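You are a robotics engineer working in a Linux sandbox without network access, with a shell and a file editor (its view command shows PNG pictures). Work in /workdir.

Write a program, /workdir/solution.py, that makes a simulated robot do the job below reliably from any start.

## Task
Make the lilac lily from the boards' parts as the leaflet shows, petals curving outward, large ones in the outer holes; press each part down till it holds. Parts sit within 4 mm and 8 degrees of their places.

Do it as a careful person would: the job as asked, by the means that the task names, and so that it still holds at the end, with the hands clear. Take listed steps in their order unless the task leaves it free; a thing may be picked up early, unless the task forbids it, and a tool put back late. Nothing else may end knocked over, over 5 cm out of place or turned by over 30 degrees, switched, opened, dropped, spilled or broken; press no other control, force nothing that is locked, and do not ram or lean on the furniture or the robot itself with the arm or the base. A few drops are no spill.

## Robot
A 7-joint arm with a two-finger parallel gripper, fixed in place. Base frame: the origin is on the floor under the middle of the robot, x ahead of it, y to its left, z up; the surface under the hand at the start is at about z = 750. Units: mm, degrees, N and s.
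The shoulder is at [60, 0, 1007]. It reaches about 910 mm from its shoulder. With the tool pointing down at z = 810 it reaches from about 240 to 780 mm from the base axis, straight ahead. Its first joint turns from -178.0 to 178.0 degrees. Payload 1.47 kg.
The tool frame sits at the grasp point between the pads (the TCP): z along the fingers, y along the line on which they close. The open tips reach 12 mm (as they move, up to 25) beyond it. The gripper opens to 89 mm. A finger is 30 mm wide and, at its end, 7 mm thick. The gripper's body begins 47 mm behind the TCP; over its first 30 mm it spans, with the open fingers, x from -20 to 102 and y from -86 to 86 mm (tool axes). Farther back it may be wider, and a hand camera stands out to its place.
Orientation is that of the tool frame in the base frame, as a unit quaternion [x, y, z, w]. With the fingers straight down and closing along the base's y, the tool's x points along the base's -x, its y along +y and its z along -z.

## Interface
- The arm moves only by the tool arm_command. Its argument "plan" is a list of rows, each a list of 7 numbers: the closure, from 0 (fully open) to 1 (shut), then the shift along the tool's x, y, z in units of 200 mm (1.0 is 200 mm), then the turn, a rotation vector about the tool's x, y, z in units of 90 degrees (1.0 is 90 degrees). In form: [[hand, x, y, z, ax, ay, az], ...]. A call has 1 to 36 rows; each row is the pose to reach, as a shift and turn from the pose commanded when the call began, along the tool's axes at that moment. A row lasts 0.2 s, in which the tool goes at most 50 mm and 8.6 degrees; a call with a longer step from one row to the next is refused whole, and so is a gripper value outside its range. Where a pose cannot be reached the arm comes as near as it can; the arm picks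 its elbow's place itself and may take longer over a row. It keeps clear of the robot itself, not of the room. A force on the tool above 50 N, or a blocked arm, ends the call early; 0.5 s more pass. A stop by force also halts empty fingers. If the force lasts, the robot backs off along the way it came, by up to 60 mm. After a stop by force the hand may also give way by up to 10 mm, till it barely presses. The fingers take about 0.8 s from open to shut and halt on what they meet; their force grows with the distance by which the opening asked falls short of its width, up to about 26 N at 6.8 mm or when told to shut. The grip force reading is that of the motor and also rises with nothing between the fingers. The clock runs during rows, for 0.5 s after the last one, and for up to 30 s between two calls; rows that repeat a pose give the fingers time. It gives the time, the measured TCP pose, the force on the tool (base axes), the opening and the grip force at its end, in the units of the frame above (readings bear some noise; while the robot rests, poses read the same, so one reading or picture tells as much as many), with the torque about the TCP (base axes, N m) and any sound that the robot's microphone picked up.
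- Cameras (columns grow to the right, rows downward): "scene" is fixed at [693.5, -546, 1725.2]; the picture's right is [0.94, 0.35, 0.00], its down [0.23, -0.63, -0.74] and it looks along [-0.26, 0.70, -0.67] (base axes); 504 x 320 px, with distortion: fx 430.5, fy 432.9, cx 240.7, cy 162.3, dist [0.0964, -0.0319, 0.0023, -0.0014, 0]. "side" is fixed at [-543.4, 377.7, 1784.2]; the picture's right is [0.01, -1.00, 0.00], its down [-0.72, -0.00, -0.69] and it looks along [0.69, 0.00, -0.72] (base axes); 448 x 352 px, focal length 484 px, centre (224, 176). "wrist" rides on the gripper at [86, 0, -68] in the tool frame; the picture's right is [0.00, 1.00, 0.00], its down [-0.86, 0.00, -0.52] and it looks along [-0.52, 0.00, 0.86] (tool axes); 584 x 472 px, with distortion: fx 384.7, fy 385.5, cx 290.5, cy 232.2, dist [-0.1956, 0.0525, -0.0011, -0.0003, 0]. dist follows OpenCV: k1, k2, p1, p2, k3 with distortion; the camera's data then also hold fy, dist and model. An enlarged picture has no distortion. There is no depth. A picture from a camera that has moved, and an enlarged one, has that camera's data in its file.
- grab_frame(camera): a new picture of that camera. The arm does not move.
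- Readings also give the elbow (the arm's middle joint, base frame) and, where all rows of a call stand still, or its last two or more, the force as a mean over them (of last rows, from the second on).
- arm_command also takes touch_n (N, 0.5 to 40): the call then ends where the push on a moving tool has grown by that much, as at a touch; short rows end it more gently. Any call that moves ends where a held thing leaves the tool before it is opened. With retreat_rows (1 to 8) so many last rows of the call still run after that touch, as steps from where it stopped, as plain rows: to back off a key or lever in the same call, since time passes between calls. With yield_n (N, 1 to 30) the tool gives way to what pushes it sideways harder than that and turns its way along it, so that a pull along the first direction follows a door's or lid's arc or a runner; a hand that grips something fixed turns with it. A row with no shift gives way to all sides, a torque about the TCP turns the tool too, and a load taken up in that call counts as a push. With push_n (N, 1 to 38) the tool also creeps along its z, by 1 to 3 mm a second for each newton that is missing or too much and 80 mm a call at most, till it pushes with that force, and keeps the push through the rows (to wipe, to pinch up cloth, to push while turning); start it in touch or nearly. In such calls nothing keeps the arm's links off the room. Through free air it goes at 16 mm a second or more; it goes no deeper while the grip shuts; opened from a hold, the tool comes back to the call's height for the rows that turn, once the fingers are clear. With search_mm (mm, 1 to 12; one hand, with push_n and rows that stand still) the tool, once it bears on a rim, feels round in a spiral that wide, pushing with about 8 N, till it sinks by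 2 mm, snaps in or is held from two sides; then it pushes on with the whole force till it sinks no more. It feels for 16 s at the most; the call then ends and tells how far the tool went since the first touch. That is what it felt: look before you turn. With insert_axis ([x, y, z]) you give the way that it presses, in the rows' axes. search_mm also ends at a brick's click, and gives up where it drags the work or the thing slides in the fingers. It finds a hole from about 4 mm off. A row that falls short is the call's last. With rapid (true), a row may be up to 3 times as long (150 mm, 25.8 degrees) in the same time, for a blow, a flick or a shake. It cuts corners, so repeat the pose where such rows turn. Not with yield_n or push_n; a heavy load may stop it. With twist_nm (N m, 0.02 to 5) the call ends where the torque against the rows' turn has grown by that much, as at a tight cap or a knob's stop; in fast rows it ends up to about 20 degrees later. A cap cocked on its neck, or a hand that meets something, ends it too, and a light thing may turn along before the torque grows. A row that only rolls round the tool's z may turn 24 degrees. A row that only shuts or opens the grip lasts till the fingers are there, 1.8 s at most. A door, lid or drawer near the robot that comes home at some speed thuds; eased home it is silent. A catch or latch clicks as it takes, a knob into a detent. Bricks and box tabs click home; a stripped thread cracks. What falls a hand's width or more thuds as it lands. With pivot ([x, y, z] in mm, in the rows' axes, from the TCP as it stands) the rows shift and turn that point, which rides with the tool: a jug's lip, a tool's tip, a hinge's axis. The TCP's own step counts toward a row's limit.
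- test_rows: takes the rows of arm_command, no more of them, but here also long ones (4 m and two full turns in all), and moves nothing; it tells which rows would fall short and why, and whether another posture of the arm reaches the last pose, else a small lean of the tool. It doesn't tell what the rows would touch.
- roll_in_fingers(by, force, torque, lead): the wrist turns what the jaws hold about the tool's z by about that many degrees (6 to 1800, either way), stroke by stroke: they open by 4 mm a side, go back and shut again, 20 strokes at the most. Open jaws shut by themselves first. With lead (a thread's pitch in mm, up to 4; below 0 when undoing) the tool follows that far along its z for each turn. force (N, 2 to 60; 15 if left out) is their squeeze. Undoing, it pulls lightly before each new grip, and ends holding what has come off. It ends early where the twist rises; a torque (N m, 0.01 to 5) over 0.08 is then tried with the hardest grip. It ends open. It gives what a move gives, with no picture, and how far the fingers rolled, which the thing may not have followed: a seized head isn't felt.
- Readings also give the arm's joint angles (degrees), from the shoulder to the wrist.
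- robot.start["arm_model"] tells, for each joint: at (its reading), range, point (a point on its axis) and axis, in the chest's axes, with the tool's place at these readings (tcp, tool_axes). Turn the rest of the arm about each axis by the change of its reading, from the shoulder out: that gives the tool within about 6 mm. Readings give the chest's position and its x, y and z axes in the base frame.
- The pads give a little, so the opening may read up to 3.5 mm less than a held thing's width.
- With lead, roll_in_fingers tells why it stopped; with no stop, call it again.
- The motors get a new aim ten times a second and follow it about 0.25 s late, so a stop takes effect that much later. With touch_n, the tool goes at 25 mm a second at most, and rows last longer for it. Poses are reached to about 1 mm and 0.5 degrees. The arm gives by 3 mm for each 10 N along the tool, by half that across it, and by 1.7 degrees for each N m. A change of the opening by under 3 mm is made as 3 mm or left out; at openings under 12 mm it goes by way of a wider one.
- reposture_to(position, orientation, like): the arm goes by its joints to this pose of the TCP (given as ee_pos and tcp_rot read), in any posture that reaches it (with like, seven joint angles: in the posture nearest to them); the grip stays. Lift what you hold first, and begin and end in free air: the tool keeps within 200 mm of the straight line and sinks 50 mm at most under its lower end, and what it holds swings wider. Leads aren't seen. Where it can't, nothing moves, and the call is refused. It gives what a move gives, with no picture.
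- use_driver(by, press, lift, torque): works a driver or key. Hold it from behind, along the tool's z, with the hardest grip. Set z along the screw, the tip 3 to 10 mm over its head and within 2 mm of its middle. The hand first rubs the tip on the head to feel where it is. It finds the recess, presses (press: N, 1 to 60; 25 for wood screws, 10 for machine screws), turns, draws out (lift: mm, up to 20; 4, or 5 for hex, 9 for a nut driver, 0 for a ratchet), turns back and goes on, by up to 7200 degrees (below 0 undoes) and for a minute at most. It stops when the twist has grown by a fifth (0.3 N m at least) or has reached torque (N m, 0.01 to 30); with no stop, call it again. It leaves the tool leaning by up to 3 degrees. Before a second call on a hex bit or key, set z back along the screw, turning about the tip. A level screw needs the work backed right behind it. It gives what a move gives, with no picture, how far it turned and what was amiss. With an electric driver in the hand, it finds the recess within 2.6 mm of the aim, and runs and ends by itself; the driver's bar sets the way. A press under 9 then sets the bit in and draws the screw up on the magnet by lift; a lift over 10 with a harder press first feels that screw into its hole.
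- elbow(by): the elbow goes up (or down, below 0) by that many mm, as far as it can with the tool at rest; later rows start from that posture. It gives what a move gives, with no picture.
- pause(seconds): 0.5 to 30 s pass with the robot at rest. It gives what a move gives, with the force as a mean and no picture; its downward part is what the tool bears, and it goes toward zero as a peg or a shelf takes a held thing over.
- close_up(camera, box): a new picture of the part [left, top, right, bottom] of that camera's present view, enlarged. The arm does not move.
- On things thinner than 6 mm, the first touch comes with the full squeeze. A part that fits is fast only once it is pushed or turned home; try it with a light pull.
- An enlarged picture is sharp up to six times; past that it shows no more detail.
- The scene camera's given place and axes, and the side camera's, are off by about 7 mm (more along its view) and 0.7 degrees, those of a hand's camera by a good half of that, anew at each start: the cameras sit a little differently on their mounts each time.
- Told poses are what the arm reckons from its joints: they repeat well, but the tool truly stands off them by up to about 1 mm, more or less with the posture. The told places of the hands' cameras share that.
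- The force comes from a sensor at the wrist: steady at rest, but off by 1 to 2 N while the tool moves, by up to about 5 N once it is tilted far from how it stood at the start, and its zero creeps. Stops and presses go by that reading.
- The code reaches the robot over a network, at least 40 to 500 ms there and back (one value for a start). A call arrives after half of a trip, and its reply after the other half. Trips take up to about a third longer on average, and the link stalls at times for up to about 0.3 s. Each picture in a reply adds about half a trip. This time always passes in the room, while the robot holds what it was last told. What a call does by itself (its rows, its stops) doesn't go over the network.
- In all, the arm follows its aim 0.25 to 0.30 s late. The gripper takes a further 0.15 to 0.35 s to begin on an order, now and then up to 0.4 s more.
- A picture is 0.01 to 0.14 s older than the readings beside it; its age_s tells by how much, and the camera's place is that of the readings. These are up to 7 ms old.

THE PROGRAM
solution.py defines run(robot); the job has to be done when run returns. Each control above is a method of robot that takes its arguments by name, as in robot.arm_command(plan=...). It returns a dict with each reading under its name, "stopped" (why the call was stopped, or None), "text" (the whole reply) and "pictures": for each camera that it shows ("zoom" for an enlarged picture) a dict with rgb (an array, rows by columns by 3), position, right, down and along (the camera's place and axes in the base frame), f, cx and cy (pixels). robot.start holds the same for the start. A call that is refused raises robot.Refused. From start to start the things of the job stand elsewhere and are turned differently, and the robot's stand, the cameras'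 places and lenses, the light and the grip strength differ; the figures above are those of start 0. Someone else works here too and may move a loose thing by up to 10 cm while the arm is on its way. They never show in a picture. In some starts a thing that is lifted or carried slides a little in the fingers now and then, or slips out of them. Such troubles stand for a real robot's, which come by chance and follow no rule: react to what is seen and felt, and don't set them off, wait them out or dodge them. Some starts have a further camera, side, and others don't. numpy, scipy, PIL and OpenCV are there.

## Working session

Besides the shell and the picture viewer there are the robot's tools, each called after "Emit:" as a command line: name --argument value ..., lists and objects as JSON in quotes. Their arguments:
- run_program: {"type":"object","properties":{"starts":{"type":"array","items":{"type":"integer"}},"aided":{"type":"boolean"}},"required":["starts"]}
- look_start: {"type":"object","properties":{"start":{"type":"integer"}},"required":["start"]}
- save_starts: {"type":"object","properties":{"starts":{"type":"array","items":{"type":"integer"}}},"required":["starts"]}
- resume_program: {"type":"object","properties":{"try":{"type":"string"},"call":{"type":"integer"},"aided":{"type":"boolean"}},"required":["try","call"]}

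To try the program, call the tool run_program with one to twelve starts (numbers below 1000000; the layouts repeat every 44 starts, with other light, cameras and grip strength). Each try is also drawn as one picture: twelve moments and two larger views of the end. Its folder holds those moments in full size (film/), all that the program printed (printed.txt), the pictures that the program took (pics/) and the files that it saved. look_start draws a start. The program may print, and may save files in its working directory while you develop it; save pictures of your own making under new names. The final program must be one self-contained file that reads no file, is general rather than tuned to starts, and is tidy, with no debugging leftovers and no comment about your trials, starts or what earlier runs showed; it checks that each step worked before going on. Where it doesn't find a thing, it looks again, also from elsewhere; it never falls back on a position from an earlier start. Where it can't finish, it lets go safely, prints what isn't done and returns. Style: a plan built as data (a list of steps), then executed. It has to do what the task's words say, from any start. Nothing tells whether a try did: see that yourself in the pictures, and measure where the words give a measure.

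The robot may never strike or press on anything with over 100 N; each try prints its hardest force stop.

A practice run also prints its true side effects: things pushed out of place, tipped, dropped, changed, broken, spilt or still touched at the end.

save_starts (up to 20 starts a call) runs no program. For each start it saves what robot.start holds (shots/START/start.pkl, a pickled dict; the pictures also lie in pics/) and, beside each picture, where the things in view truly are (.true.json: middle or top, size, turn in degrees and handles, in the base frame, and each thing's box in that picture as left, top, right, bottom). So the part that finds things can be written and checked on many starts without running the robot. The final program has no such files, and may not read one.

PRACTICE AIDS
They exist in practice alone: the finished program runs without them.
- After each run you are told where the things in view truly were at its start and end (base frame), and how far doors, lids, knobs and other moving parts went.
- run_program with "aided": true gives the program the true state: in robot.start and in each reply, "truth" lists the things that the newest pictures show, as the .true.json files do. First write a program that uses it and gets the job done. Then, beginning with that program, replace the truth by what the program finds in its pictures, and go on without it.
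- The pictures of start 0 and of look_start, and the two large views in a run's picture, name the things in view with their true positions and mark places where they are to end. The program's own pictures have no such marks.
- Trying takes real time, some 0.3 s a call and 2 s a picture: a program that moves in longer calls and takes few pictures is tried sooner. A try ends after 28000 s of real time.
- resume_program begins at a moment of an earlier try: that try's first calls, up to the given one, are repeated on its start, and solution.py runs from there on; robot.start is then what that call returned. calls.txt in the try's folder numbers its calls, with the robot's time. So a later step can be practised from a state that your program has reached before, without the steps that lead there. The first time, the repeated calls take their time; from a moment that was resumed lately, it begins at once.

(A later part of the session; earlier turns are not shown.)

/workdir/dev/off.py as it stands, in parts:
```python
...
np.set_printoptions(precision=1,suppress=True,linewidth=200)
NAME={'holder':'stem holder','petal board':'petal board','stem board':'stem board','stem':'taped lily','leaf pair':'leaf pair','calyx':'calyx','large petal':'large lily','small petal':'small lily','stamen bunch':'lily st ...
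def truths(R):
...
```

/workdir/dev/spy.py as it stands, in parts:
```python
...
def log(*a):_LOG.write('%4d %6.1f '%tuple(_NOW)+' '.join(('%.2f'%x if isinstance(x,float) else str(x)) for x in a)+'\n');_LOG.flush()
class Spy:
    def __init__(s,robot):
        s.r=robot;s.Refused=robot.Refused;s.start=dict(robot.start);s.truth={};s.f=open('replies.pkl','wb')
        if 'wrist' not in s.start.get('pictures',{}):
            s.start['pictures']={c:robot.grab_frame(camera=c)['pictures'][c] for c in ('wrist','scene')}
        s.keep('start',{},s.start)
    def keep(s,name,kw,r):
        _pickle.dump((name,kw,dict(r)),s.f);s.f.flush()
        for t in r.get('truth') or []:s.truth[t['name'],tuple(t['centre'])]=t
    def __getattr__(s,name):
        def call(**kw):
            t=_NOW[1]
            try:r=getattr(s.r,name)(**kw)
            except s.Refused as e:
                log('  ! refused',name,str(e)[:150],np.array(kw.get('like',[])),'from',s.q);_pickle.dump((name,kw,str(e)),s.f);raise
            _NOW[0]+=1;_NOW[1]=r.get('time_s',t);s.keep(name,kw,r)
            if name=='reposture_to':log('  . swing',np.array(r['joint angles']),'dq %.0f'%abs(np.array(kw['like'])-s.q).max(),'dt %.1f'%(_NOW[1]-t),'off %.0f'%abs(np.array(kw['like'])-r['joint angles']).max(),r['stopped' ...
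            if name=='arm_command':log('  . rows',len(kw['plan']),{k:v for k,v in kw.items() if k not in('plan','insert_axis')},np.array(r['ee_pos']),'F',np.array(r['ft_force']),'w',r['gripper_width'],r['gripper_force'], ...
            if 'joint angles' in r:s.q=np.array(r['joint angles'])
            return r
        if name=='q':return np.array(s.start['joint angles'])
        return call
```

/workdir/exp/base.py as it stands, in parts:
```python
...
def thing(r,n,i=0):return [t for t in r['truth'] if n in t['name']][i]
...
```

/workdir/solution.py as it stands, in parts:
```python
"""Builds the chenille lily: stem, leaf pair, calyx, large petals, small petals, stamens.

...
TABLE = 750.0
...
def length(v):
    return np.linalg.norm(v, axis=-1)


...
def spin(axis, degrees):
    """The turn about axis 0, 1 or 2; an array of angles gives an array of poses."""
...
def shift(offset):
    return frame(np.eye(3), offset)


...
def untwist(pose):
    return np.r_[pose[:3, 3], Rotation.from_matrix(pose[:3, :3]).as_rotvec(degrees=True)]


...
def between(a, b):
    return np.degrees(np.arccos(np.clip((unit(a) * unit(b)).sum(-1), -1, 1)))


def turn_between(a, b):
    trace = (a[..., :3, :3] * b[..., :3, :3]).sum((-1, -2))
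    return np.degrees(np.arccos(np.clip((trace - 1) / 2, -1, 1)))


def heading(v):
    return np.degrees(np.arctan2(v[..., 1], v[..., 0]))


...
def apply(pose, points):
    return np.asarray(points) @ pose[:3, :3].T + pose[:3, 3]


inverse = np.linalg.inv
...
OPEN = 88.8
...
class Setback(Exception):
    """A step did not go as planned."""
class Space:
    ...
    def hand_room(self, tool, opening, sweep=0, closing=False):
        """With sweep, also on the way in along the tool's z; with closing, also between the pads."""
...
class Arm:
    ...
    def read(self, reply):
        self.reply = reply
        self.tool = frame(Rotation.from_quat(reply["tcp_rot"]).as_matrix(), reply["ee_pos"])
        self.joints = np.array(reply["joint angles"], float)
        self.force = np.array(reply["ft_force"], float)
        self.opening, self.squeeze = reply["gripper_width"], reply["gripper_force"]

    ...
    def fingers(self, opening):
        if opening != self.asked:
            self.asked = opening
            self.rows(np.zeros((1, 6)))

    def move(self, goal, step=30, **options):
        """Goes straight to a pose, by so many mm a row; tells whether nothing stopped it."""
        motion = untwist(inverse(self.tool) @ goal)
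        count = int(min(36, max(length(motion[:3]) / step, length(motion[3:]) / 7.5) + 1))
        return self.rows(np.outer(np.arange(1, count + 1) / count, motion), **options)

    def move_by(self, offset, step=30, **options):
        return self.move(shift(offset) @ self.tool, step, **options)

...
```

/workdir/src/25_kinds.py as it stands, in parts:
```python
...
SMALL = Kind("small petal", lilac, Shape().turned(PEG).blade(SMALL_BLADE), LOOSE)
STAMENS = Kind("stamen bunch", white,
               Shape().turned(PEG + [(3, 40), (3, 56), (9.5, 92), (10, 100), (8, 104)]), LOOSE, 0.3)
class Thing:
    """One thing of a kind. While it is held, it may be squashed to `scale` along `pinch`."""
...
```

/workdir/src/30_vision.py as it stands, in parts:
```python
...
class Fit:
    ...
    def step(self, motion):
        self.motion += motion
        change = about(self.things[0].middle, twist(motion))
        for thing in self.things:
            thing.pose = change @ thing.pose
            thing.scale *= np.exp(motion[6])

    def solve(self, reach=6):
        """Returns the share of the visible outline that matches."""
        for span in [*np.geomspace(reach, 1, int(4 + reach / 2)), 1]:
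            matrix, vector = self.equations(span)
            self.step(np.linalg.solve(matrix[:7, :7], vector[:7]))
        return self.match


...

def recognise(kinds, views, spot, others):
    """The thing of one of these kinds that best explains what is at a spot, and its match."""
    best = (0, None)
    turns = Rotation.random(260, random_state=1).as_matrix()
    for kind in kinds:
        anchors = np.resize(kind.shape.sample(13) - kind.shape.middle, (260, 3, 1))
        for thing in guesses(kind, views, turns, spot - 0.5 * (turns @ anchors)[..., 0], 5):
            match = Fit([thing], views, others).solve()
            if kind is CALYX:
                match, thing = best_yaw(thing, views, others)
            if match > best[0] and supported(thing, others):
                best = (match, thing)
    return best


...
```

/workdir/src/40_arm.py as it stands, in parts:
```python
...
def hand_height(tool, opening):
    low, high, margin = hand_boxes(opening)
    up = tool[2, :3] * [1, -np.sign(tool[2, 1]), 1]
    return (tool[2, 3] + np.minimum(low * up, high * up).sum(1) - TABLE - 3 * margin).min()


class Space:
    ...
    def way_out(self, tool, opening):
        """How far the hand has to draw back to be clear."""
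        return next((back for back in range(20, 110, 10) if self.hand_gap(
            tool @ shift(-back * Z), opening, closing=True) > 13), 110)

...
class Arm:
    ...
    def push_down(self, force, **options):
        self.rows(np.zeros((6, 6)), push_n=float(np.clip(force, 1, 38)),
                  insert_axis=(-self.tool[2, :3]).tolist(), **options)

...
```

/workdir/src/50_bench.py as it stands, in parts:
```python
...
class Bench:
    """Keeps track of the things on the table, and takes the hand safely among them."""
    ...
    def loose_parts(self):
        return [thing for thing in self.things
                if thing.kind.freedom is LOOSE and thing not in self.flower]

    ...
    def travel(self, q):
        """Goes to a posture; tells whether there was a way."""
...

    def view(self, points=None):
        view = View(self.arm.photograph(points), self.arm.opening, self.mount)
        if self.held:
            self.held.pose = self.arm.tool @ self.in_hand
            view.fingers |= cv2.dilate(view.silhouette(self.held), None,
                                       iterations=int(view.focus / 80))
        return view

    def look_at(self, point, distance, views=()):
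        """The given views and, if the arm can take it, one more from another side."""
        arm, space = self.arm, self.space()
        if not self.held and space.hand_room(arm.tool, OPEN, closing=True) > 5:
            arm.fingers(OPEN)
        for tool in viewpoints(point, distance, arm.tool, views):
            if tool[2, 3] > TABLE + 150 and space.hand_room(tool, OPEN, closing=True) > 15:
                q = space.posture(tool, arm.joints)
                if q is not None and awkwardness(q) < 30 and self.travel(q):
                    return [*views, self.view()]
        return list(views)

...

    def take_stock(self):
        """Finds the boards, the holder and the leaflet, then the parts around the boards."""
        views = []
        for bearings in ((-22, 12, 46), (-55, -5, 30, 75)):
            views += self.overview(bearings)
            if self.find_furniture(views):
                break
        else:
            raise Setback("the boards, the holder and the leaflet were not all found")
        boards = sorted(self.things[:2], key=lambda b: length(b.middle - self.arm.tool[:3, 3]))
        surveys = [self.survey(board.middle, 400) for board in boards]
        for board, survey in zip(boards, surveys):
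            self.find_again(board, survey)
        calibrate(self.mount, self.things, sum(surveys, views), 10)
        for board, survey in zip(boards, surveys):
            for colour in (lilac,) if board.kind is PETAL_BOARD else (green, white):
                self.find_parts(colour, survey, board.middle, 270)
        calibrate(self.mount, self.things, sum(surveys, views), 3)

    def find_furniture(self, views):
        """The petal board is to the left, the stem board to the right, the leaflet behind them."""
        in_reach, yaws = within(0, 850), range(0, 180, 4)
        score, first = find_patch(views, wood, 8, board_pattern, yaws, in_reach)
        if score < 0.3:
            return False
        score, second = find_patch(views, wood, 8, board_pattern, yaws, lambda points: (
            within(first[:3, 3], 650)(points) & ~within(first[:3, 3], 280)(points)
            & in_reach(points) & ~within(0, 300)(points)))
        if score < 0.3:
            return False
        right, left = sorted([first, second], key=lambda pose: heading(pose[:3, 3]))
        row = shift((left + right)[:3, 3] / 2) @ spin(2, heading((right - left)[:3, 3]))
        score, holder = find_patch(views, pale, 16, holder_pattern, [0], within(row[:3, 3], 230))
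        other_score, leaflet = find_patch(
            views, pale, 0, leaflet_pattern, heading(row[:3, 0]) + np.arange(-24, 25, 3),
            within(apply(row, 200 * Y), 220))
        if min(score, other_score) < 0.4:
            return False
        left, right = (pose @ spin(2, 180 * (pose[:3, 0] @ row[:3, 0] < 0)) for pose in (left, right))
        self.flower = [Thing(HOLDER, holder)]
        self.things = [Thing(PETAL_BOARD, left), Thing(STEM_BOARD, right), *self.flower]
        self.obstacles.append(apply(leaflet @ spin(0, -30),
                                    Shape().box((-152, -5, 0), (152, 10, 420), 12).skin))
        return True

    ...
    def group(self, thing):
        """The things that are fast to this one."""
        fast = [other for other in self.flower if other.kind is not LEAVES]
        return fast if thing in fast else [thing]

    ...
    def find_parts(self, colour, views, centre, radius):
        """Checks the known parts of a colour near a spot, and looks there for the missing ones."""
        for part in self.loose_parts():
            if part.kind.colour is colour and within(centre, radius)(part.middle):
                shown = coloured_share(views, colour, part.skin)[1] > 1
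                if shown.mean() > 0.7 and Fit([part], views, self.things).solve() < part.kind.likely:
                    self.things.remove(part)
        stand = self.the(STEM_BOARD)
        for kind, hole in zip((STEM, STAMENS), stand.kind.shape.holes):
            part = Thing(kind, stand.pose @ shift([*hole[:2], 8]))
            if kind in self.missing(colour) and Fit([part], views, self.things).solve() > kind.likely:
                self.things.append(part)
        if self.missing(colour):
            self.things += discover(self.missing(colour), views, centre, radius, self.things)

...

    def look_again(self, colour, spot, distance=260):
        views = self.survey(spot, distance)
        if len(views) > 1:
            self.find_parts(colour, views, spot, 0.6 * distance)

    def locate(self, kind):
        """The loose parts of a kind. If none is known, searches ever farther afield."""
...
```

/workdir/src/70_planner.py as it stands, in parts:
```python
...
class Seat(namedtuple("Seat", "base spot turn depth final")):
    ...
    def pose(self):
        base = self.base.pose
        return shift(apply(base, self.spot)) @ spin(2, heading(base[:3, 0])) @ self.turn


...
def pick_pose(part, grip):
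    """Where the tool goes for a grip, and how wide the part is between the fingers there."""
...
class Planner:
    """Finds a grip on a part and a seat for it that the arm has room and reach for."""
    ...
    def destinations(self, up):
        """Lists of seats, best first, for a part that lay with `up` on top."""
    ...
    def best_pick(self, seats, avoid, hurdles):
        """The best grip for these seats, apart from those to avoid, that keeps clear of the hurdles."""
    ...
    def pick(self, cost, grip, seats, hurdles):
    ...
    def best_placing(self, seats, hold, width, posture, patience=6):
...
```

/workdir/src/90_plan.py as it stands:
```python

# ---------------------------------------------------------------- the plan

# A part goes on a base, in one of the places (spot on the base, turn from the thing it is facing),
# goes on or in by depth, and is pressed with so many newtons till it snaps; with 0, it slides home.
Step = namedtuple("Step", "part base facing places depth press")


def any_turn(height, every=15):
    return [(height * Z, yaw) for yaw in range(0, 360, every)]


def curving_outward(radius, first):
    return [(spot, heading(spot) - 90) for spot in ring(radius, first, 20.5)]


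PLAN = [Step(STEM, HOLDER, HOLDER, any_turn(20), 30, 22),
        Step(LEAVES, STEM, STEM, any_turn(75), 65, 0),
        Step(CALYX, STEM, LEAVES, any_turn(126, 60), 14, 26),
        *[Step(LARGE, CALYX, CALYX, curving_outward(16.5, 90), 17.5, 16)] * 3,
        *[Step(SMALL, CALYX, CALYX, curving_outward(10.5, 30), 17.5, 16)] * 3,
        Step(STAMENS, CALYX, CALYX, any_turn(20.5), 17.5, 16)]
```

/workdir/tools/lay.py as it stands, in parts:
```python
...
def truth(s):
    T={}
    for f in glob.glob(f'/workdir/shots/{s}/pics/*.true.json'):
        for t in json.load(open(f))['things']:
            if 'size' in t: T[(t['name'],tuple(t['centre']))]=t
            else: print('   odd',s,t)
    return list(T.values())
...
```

```bash
cd /workdir && cat > src/80_hands.py <<'E'

# ---------------------------------------------------------------- doing it

IN_HAND = (4, 4, 4, 10, 10, 10, 0.05)
NUDGED = (1, 1, 1, 3, 3, 3, 0)
STEADY = (0.3, 0.3, 0.2, 0.02, 0.02, 0.5, 0)


class Florist:
    """Carries out the steps."""

    def __init__(self, bench):
        self.bench, self.arm = bench, bench.arm
        self.grip = self.lay_up = None
        self.failed_grips = []

    def carry_out(self, step):
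        """Picks and places until a part is home; tells whether it got there."""
        self.failed_grips = []
        for _ in range(14):
            try:
                if not self.bench.held:
                    self.pick_up(self.choose_pick(step))
                if self.put_down(step):
                    return True
            except Setback as setback:
                print(f"{step.part.name}: {setback}")
                self.recover()
        return False

    def choose_pick(self, step):
        planners = [Planner(self.bench, step, part) for part in self.bench.locate(step.part)]
        if not planners:
            raise Setback("none is to be seen")
        for choices in zip(*(planner.destinations(planner.part.pose[2, :3]) for planner in planners)):
            picks = [planner.best_pick(seats, self.failed_grips, planner.space)
                     for planner, seats in zip(planners, choices) if seats]
            if any(picks):
                return min(filter(None, picks), key=lambda pick: pick.cost)
        raise Setback("no grip has room and reach")

    def pick_up(self, pick):
        bench, arm, part = self.bench, self.arm, pick.part
        if not bench.travel(pick.posture):
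            self.failed_grips.append(pick.grip)
            raise Setback("there is no way to it")
        bench.open_wide()
        before = part.skin
        match = Fit([part], [bench.view(before)], bench.things, NUDGED).solve(4)
        if match < part.kind.likely or length(part.skin - before).mean() > 6:
            bench.look_again(part.kind.colour, before.mean(0))
            raise Setback("it was not where it had been seen")
        tool = pick_pose(part, pick.grip)[0]
        sunk = 1.5 - min(hand_height(tool, pick.opening), hand_height(tool, pick.grip.width))
        tool = shift(max(0, sunk) * Z) @ tool
        self.grip, self.lay_up = pick.grip, part.pose[2, :3]
        self.failed_grips.append(pick.grip)
        arm.fingers(pick.opening)
        if not (arm.move(tool @ shift(-40 * Z)) and arm.move(tool, 4, touch_n=5)):
            if length((tool - arm.tool)[:3, 3]) > 3:
                self.lose(part, "the fingers met something")
        if not self.close_on(pick.grip):
            self.lose(part, "the fingers closed on nothing")
        bench.things.remove(part)
        bench.held, bench.in_hand = part, inverse(pick.grip.hold)
        part.scale = np.clip((arm.opening + 1) / pick.grip.width, 0.5, 1)
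        arm.move_by(LIFT * Z, 10)
        self.check_hold()
        self.failed_grips.pop()

    def close_on(self, grip):
        """Closes step by step till the fingers bear on something; tells whether they do."""
        arm = self.arm
        arm.fingers(max(0, grip.width - grip.squeeze))
        while arm.asked > 0 and arm.opening - arm.asked < min(2, grip.squeeze - 1.8):
            arm.fingers(max(0, arm.asked - 3.2))
        return arm.opening > 2

    def check_hold(self, also=np.zeros((0, 3))):
        """Measures how the part sits in the fingers; returns the view, which also shows the points."""
        bench, arm, part = self.bench, self.arm, self.bench.held
        if arm.opening - arm.asked > 0.25:
            expected = arm.tool @ bench.in_hand
            view = bench.view(np.vstack([apply(expected, part.kind.shape.skin), also]))
            pads, best = arm.tool @ shift(12 * Z), (0, None)
            for slip in (0, 20, -20, 45, -45):
                trial = Thing(part.kind, pads @ spin(1, slip) @ inverse(pads) @ expected)
                trial.pinch, trial.scale = bench.in_hand[1, :3], part.scale
                match = Fit([trial], [view], bench.things, IN_HAND, held=True).solve(8)
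                best = max(best, (match, trial), key=lambda option: option[0])
                if match > part.kind.likely + 0.25:
                    break
            if best[0] > part.kind.likely - 0.1:
                part.pose, part.pinch, part.scale = best[1].pose, best[1].pinch, best[1].scale
                bench.in_hand = inverse(arm.tool) @ part.pose
                return view
        self.lose(part, "it is not in the fingers")

    def lose(self, part, why):
        """Lets go, and looks where the part is now."""
        bench = self.bench
        bench.lost_at = np.r_[self.arm.tool[:2, 3], TABLE + 20]
        self.let_go()
        bench.things.remove(part)
        bench.look_again(part.kind.colour, bench.lost_at, 300)
        raise Setback(why)

    def recover(self):
        self.arm.move_by(15 * Z)

    def put_down(self, step):
        """Takes the held part home if it can, else to where it can be gripped better."""
        bench, arm, part = self.bench, self.arm, self.bench.held
        planner = Planner(bench, step, part)
        for seats in planner.destinations(self.lay_up):
            placing = planner.best_placing(seats, inverse(bench.in_hand), self.grip.width, arm.joints)
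            if placing and bench.travel(placing.posture):
                break
        else:
            raise Setback("there is nowhere to put it")
        seat = placing.seat
        self.line_up(seat)
        snaps, unloaded = arm.snaps, arm.force[2]
        if seat.depth:
            self.insert(seat, unloaded)
        else:
            self.lower(seat, 0, 3)
        if seat.final and step.press:
            for force in (step.press, step.press + 8):
                if arm.snaps == snaps:
                    arm.push_down(force + unloaded)
        arm.move_by(max(0, arm.force[2] - unloaded) / 1.5 * Z)
        self.let_go()
        self.inspect(part, seat)
        fast = seat.final and (arm.snaps > snaps or not step.press and self.is_seated(part, seat))
        if fast:
            bench.flower.append(part)
        return fast

    def above(self, seat, height):
        return shift(height * Z) @ seat.pose @ inverse(self.bench.in_hand)

    def height_over(self, seat):
        return (self.arm.tool - self.above(seat, 0))[2, 3]

    def line_up(self, seat):
        """Brings the part over the seat, by pictures that show both."""
        bench, arm = self.bench, self.arm
        base = bench.group(seat.base)
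        around = np.vstack([thing.skin for thing in base])
        around = around[length(around - seat.pose[:3, 3]) < 70]
        for _ in range(3):
            if not arm.move(self.above(seat, seat.depth + HOVER), 20):
                raise Setback("it met something on its way")
            if not seat.depth:
                return
            view = self.check_hold(around)
            Fit(base, [view], bench.things, STEADY).solve(4)
            goal = self.above(seat, seat.depth + HOVER)
            if length((goal - arm.tool)[:3, 3]) < 5 and turn_between(goal, arm.tool) < 5:
                return
        raise Setback("it could not be lined up")

    def lower(self, seat, height, force, step=2):
        """Goes straight down to a height over the seat, or to a touch; tells whether it got there."""
        self.arm.move_by((height - self.height_over(seat)) * Z, step, touch_n=force)
        return self.height_over(seat) < height + 1.5

    def insert(self, seat, unloaded):
        arm = self.arm
        arm.move(self.above(seat, seat.depth + 4), 10)
        if not self.lower(seat, seat.depth - 7, 3, 1.5):
            arm.push_down(6 + unloaded, search_mm=4)
            if self.height_over(seat) > seat.depth - 6:
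                arm.move(self.above(seat, seat.depth + HOVER + 5))
                raise Setback("it did not find the hole")
        self.lower(seat, 0, 5, 3)

    def let_go(self):
        """Opens the fingers a little and draws the hand back till it is clear."""
        bench, arm, part = self.bench, self.arm, self.bench.held
        if part:
            part.pose, part.scale = arm.tool @ bench.in_hand, 1.0
            bench.things.append(part)
            bench.held = None
        arm.fingers(max(arm.asked, min(OPEN, self.grip.width + PLAY)))
        arm.move(arm.tool @ shift(-bench.space().way_out(arm.tool, arm.opening) * Z), 15)

    def inspect(self, part, seat):
        bench = self.bench
        bench.open_wide()
        views = bench.look_at(part.middle, 230, [bench.view()])
        Fit(bench.group(seat.base), views, bench.things).solve(3)
        return Fit([part], views, bench.things).solve()

    def is_seated(self, part, seat):
        return length((part.pose - seat.pose)[:3, 3]) < 4 and between(part.pose[:3, 2], Z) < 8

E
cat >> src/90_plan.py <<'E'


def run(robot):
    bench = Bench(robot, [step.part for step in PLAN])
    florist = Florist(bench)
    remaining = list(PLAN)
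    try:
        bench.take_stock()
        while remaining and florist.carry_out(remaining[0]):
            remaining.pop(0)
    except Setback as setback:
        print(setback)
    if remaining:
        print("Not done:", ", ".join(step.part.name for step in remaining))
    else:
        print("The lily is complete.")
E
python - <<'E'
p='/workdir/src/50_bench.py';s=open(p).read()
s=s.replace('''        if not self.held and space.hand_room(arm.tool, OPEN, closing=True) > 5:
            arm.fingers(OPEN)
''','')
s=s.replace('''                    return [*views, self.view()]''','''                    self.open_wide()
                    return [*views, self.view()]''')
s=s.replace('''    def view(self, points=None):''','''    def open_wide(self):
        """Takes empty fingers out of the camera's view as far as there is room."""
        arm, space = self.arm, self.space()
        for opening in (OPEN, 65, 45):
            if not self.held and arm.asked < opening - 5 and space.hand_room(arm.tool, opening) > 6:
                arm.fingers(opening)

    def view(self, points=None):''')
open(p,'w').write(s)
E
cat > dev/trace.py <<'E'

_NAME={'holder':'stem holder','petal board':'petal board','stem board':'stem board','stem':'taped lily','leaf pair':'leaf pair','calyx':'calyx','large petal':'large lily','small petal':'small lily','stamen bunch':'lily stamen'}
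def _err(th):
    c=th.kind.shape.corners;m=(c.min(0)+c.max(0))/2
    if th.kind.freedom is FLAT:m[2]=c[:,2].max()/2
    c=apply(th.pose,m);t=[t for t in _SPY[0].last if _NAME[th.kind.name] in t['name']]
    o='%s@%s'%(th.kind.name,np.round(th.pose[:3,3],1))
    if not t:return o+' tilt %.0f yaw %.0f'%(between(th.pose[:3,2],Z),heading(th.pose[:3,0]))
    t=min(t,key=lambda t:length(c-t['centre']))
    return o+' err%s tilt %.0f/%.0f yaw %.0f/%.0f'%(c-t['centre'],between(th.pose[:3,2],Z),t['tilt'],heading(th.pose[:3,0]),t['yaw'])
_SPY=[];_B=[]
def _state():
    b=_B[0];return [(t.kind.name,t.pose.copy(),t.pinch,t.scale) for t in b.things+([b.held] if b.held else [])]
def _wrap(cls,name,after=None,before=None):
    f=getattr(cls,name)
    def g(self,*a,**k):
        if before:log('>',name,before(self,*a,**k))
        t=_time.process_time();r=f(self,*a,**k);t=_time.process_time()-t
        if after:log('<',name,after(self,r,*a,**k),'cpu %.1f'%t if t>1.5 else '')
        if _B:
            b=_B[0];_pickle.dump((_NOW[0],b.mount.copy(),_state(),[b.things.index(t) for t in b.flower],b.obstacles if name=='take_stock' else None,b.in_hand if b.held else None),_ST);_ST.flush()
        return r
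    setattr(cls,name,g)
_ST=open('states.pkl','wb')
_solve=Fit.solve
import sys as _sys
def _s(self,*a):
    r=_solve(self,*a);c=_sys._getframe(1).f_code.co_name
    if c not in('recognise','discover','<genexpr>','<listcomp>'):log('    fit',c,'%.2f'%r,self.motion[:6],'sc %.2f'%self.things[0].scale,_err(self.things[-1]))
    return r
Fit.solve=_s
_wrap(Bench,'take_stock',lambda s,r:'%s\n      '%untwist(s.mount)+'\n      '.join(map(_err,s.things)))
_wrap(Bench,'look_again',lambda s,r,c,*a:'\n      '.join(_err(t) for t in s.loose_parts() if t.kind.colour is c),lambda s,*a:a[1:])
_wrap(Florist,'choose_pick',lambda s,p,*a:'%s cost %.0f/%.0f up %s hold %s z %s w %.1f open %.0f tilt %.0f'%(_err(p.part),p.cost,p.grip.cost,100*p.part.pose[2,:3],p.grip.hold[:3,3],100*p.grip.hold[:3,2],p.grip.width,p.opening,between(pick_pose(p.part,p.grip)[0][:3,2],-Z)))
_wrap(Florist,'check_hold',lambda s,r,*a:untwist(s.bench.in_hand@s.grip.hold))
_wrap(Florist,'line_up',None,lambda s,seat:'%s %s final=%s'%(seat.base.kind.name,seat.spot,seat.final))
_wrap(Florist,'lower',lambda s,r,seat,*a:'%s h %.1f'%(r,s.height_over(seat)))
_wrap(Florist,'close_on')
_wrap(Florist,'inspect',lambda s,r,part,seat:untwist(inverse(seat.pose)@part.pose))
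_wrap(Florist,'carry_out',lambda s,r,st:'======== %s %s'%(st.part.name,r))
_print=print
def print(*a):_print('%d %.0fs'%tuple(_NOW),*a);log('PRINT',*a)
_init=Bench.__init__
def _i(s,*a):_init(s,*a);_B.append(s)
Bench.__init__=_i
_run=run
def run(robot):
    _SPY.append(Spy(robot))
    try:_run(_SPY[0])
    except _Enough:print('time limit')
E
python - <<'E'
p='/workdir/dev/spy.py';s=open(p).read()
s=s.replace("s.truth={};","s.truth={};s.last=[];")
s=s.replace("        for t in r.get('truth') or []:s.truth[t['name'],tuple(t['centre'])]=t","        T=r.get('truth') or [];s.last=T+[t for t in s.last if all(t['name']!=u['name'] or ('petal' in t['name'] and 'lily' in t['name'] and length(np.subtract(t['centre'],u['centre']))>25) for u in T)][:40]")
s=s.replace("            t=_NOW[1]\n","            t=_NOW[1]\n            if t>_LIMIT:raise _Enough()\n")
s=s.replace("class Spy:","class _Enough(Exception):pass\nclass Spy:")
open(p,'w').write(s)
E
cat > tools/build.sh <<'E'
#!/bin/bash
# build.sh [limit_s] [extra files]: development build with logging; "final" for the clean file
cd /workdir
if [ "$1" = final ]; then cat src/*.py > solution.py; else L=${1:-2400}; shift; (cat src/*.py dev/spy.py; echo "_LIMIT=$L"; cat dev/trace.py "$@") > solution.py; fi
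python -m py_compile solution.py && wc -l solution.py
E
chmod +x tools/build.sh; tools/build.sh 420
```

```text
1658 solution.py
```

Emit:
run_program --starts '[0,24,23,10]' --aided true

```text
start 0: the program ran to its end; ended at 167 s after 103 calls; force stops 0; side effects: none; picture: runs/018_start0/film.png
truly, at the start (base frame, mm): iron stem holder middle [392.0, 353.0, 775.0], turned 10.0 degrees; green leaf pair middle [661.0, 179.0, 770.0], turned -79.0 degrees; large lily petal middle [148.0, 611.0, 763.0], turned -64.0 degrees; large lily petal middle [79.0, 557.0, 759.0], turned 66.0 degrees; large lily petal middle [300.0, 513.0, 758.0], turned -118.0 degrees; small lily petal middle [158.0, 395.0, 753.0], turned -142.0 degrees; small lily petal middle [200.0, 594.0, 761.0], turned -110.0 degrees; small lily petal middle [109.0, 461.0, 755.0], turned 50.0 degrees; taped lily stem middle [545.0, 290.0, 828.0], turned -52.0 degrees; green lily calyx middle [444.0, 171.0, 769.0], turned 51.0 degrees; white lily stamen bunch middle [584.0, 122.0, 811.0], turned -52.0 degrees; petal board middle [187.0, 521.0, 763.0], turned -42.0 degrees; stem board middle [572.0, 201.0, 768.0], turned -52.0 degrees; lily leaflet middle [526.0, 679.0, 926.0], turned -44.0 degrees
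truly, at the end (base frame, mm): iron stem holder middle [392.0, 353.0, 775.0], turned 10.0 degrees; green leaf pair middle [392.0, 353.0, 857.0], turned -88.0 degrees; large lily petal middle [148.0, 611.0, 763.0], turned -64.0 degrees; large lily petal middle [79.0, 557.0, 759.0], turned 66.0 degrees; large lily petal middle [300.0, 513.0, 758.0], turned -118.0 degrees; small lily petal middle [158.0, 395.0, 753.0], turned -142.0 degrees; small lily petal middle [200.0, 594.0, 761.0], turned -110.0 degrees; small lily petal middle [109.0, 461.0, 755.0], turned 50.0 degrees; taped lily stem middle [392.0, 353.0, 840.0], turned -59.0 degrees; green lily calyx middle [444.0, 171.0, 769.0], turned 51.0 degrees; white lily stamen bunch middle [583.0, 121.0, 811.0], turned -51.0 degrees
truly, parts that move: glue gun trigger turns from 0 (shut) to 22 (open) degrees: -0 at the start, -0 to -0 on the way, -0 at the end
58 99s leaf pair: it is not in the fingers
75 129s leaf pair: it did not find the hole
92 157s leaf pair: no grip has room and reach
93 158s leaf pair: no grip has room and reach
94 159s leaf pair: no grip has room and reach
95 160s leaf pair: no grip has room and reach
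96 160s leaf pair: no grip has room and reach
97 161s leaf pair: no grip has room and reach
98 162s leaf pair: no grip has room and reach
99 163s leaf pair: no grip has room and reach
100 164s leaf pair: no grip has room and reach
101 165s leaf pair: no grip has room and reach
102 166s leaf pair: no grip has room and reach
103 166s Not done: leaf pair, calyx, large petal, large petal, large petal, small petal, small petal, small petal, stamen bunch

start 24: the program ran to its end; ended at 104 s after 54 calls; force stops 0; side effects: none; picture: runs/018_start24/film.png
truly, at the start (base frame, mm): iron stem holder middle [511.0, 370.0, 775.0], turned -87.0 degrees; green leaf pair middle [649.0, 221.0, 762.0], turned -34.0 degrees; large lily petal middle [185.0, 545.0, 796.0], turned -44.0 degrees; large lily petal middle [239.0, 493.0, 796.0], turned -44.0 degrees; large lily petal middle [425.0, 484.0, 757.0], turned 118.0 degrees; small lily petal middle [87.0, 501.0, 753.0], turned 147.0 degrees; small lily petal middle [277.0, 412.0, 802.0], turned -27.0 degrees; small lily petal middle [193.0, 335.0, 770.0], turned 82.0 degrees; taped lily stem middle [560.0, 237.0, 828.0], turned -45.0 degrees; green lily calyx middle [757.0, 113.0, 769.0], turned -151.0 degrees; white lily stamen bunch middle [619.0, 74.0, 811.0], turned -45.0 degrees; stem board middle [597.0, 152.0, 768.0], turned -45.0 degrees; petal board middle [206.0, 458.0, 763.0], turned -44.0 degrees; lily leaflet middle [569.0, 638.0, 926.0], turned -44.0 degrees
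truly, at the end (base frame, mm): iron stem holder middle [511.0, 370.0, 775.0], turned -87.0 degrees; green leaf pair middle [649.0, 221.0, 762.0], turned -34.0 degrees; large lily petal middle [185.0, 545.0, 796.0], turned -44.0 degrees; large lily petal middle [239.0, 493.0, 796.0], turned -44.0 degrees; large lily petal middle [425.0, 484.0, 757.0], turned 118.0 degrees; small lily petal middle [87.0, 501.0, 753.0], turned 147.0 degrees; small lily petal middle [277.0, 412.0, 802.0], turned -27.0 degrees; small lily petal middle [193.0, 335.0, 770.0], turned 82.0 degrees; taped lily stem middle [511.0, 370.0, 840.0], turned -49.0 degrees; green lily calyx middle [757.0, 113.0, 769.0], turned -151.0 degrees; white lily stamen bunch middle [618.0, 74.0, 811.0], turned -45.0 degrees; lily leaflet middle [569.0, 638.0, 926.0], turned -44.0 degrees
truly, parts that move: glue gun trigger turns from 0 (shut) to 22 (open) degrees: -0 at the start, -0 to -0 on the way, -0 at the end
40 85s leaf pair: no grip has room and reach
41 87s leaf pair: no grip has room and reach
42 88s leaf pair: no grip has room and reach
43 90s leaf pair: no grip has room and reach
44 91s leaf pair: no grip has room and reach
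45 92s leaf pair: no grip has room and reach
46 94s leaf pair: no grip has room and reach
47 95s leaf pair: no grip has room and reach
48 96s leaf pair: no grip has room and reach
49 98s leaf pair: no grip has room and reach
50 99s leaf pair: no grip has room and reach
51 100s leaf pair: no grip has room and reach
52 102s leaf pair: no grip has room and reach
53 103s leaf pair: no grip has room and reach
54 104s Not done: leaf pair, calyx, large petal, large petal, large petal, small petal, small petal, small petal, stamen bunch

start 23: the program ran to its end; ended at 127 s after 81 calls; force stops 0; side effects: none; picture: runs/018_start23/film.png
truly, at the start (base frame, mm): iron stem holder middle [429.0, -143.0, 775.0], turned 35.0 degrees; green leaf pair middle [463.0, -503.0, 760.0], turned -9.0 degrees; large lily petal middle [233.0, 183.0, 757.0], turned 167.0 degrees; large lily petal middle [424.0, 194.0, 763.0], turned -1.0 degrees; large lily petal middle [414.0, 31.0, 760.0], turned 29.0 degrees; small lily petal middle [260.0, 285.0, 753.0], turned -151.0 degrees; small lily petal middle [391.0, 64.0, 778.0], turned -99.0 degrees; small lily petal middle [267.0, 25.0, 759.0], turned -94.0 degrees; taped lily stem middle [422.0, -279.0, 828.0], turned -83.0 degrees; green lily calyx middle [291.0, -334.0, 769.0], turned -81.0 degrees; white lily stamen bunch middle [367.0, -443.0, 811.0], turned -83.0 degrees; petal board middle [365.0, 118.0, 763.0], turned -86.0 degrees; lily leaflet middle [705.0, -2.0, 926.0], turned -88.0 degrees; stem board middle [399.0, -369.0, 768.0], turned -83.0 degrees
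truly, at the end (base frame, mm): iron stem holder middle [429.0, -143.0, 775.0], turned 36.0 degrees; green leaf pair middle [429.0, -143.0, 857.0], turned 28.0 degrees; large lily petal middle [233.0, 183.0, 757.0], turned 167.0 degrees; large lily petal middle [424.0, 194.0, 763.0], turned -1.0 degrees; large lily petal middle [414.0, 31.0, 760.0], turned 29.0 degrees; small lily petal middle [260.0, 285.0, 753.0], turned -151.0 degrees; small lily petal middle [391.0, 64.0, 778.0], turned -99.0 degrees; small lily petal middle [267.0, 25.0, 759.0], turned -94.0 degrees; taped lily stem middle [429.0, -143.0, 840.0], turned -80.0 degrees; green lily calyx middle [291.0, -334.0, 769.0], turned -81.0 degrees; white lily stamen bunch middle [366.0, -442.0, 811.0], turned -83.0 degrees
68 115s leaf pair: no grip has room and reach
69 116s leaf pair: no grip has room and reach
70 117s leaf pair: no grip has room and reach
71 118s leaf pair: no grip has room and reach
72 119s leaf pair: no grip has room and reach
73 120s leaf pair: no grip has room and reach
74 121s leaf pair: no grip has room and reach
75 122s leaf pair: no grip has room and reach
76 123s leaf pair: no grip has room and reach
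77 124s leaf pair: no grip has room and reach
78 125s leaf pair: no grip has room and reach
79 126s leaf pair: no grip has room and reach
80 126s leaf pair: no grip has room and reach
81 127s Not done: leaf pair, calyx, large petal, large petal, large petal, small petal, small petal, small petal, stamen bunch

start 10: the program ran to its end; ended at 315 s after 173 calls; force stops 0; side effects: none; picture: runs/018_start10/film.png
truly, at the start (base frame, mm): iron stem holder middle [528.0, -27.0, 775.0], turned -157.0 degrees; green leaf pair middle [386.0, -431.0, 762.0], turned -168.0 degrees; large lily petal middle [486.0, 374.0, 757.0], turned 139.0 degrees; large lily petal middle [348.0, 269.0, 770.0], turned 10.0 degrees; large lily petal middle [414.0, 212.0, 765.0], turned -43.0 degrees; small lily petal middle [326.0, 391.0, 758.0], turned -85.0 degrees; small lily petal middle [282.0, 195.0, 755.0], turned -1.0 degrees; small lily petal middle [333.0, 72.0, 753.0], turned -96.0 degrees; taped lily stem middle [468.0, -158.0, 828.0], turned -87.0 degrees; green lily calyx middle [367.0, -114.0, 769.0], turned 172.0 degrees; white lily stamen bunch middle [402.0, -318.0, 811.0], turned -87.0 degrees; stem board middle [439.0, -246.0, 768.0], turned -87.0 degrees; lily leaflet middle [773.0, 98.0, 926.0], turned -88.0 degrees; lilac pipe cleaner middle [812.0, -114.0, 778.0]; tan rubber band middle [651.0, -401.0, 751.0]; lilac pipe cleaner middle [812.0, -111.0, 768.0]
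truly, at the end (base frame, mm): iron stem holder middle [528.0, -27.0, 775.0], turned -156.0 degrees; green leaf pair middle [527.0, -27.0, 857.0], turned -29.0 degrees; large lily petal middle [506.0, -60.0, 956.0], turned 170.0 degrees; large lily petal middle [613.0, -21.0, 780.0], turned -109.0 degrees; large lily petal middle [405.0, 208.0, 765.0], turned -44.0 degrees; small lily petal middle [324.0, 390.0, 758.0], turned -87.0 degrees; small lily petal middle [282.0, 195.0, 755.0], turned -1.0 degrees; small lily petal middle [333.0, 72.0, 753.0], turned -96.0 degrees; taped lily stem middle [528.0, -27.0, 840.0], turned -66.0 degrees; green lily calyx middle [528.0, -27.0, 915.0], turned 90.0 degrees; white lily stamen bunch middle [402.0, -318.0, 811.0], turned -87.0 degrees
truly, parts that move: glue gun trigger turns from 0 (shut) to 22 (open) degrees: -0 at the start, -0 to -0 on the way, -0 at the end
101 188s large petal: it could not be lined up
127 231s large petal: it was not where it had been seen
163 295s large petal: it was not where it had been seen
164 299s large petal: no grip has room and reach
165 300s large petal: no grip has room and reach
166 302s large petal: no grip has room and reach
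167 304s large petal: no grip has room and reach
168 306s large petal: no grip has room and reach
169 308s large petal: no grip has room and reach
170 310s large petal: no grip has room and reach
171 311s large petal: no grip has room and reach
172 313s large petal: no grip has room and reach
173 315s Not done: large petal, large petal, large petal, small petal, small petal, small petal, stamen bunch
```

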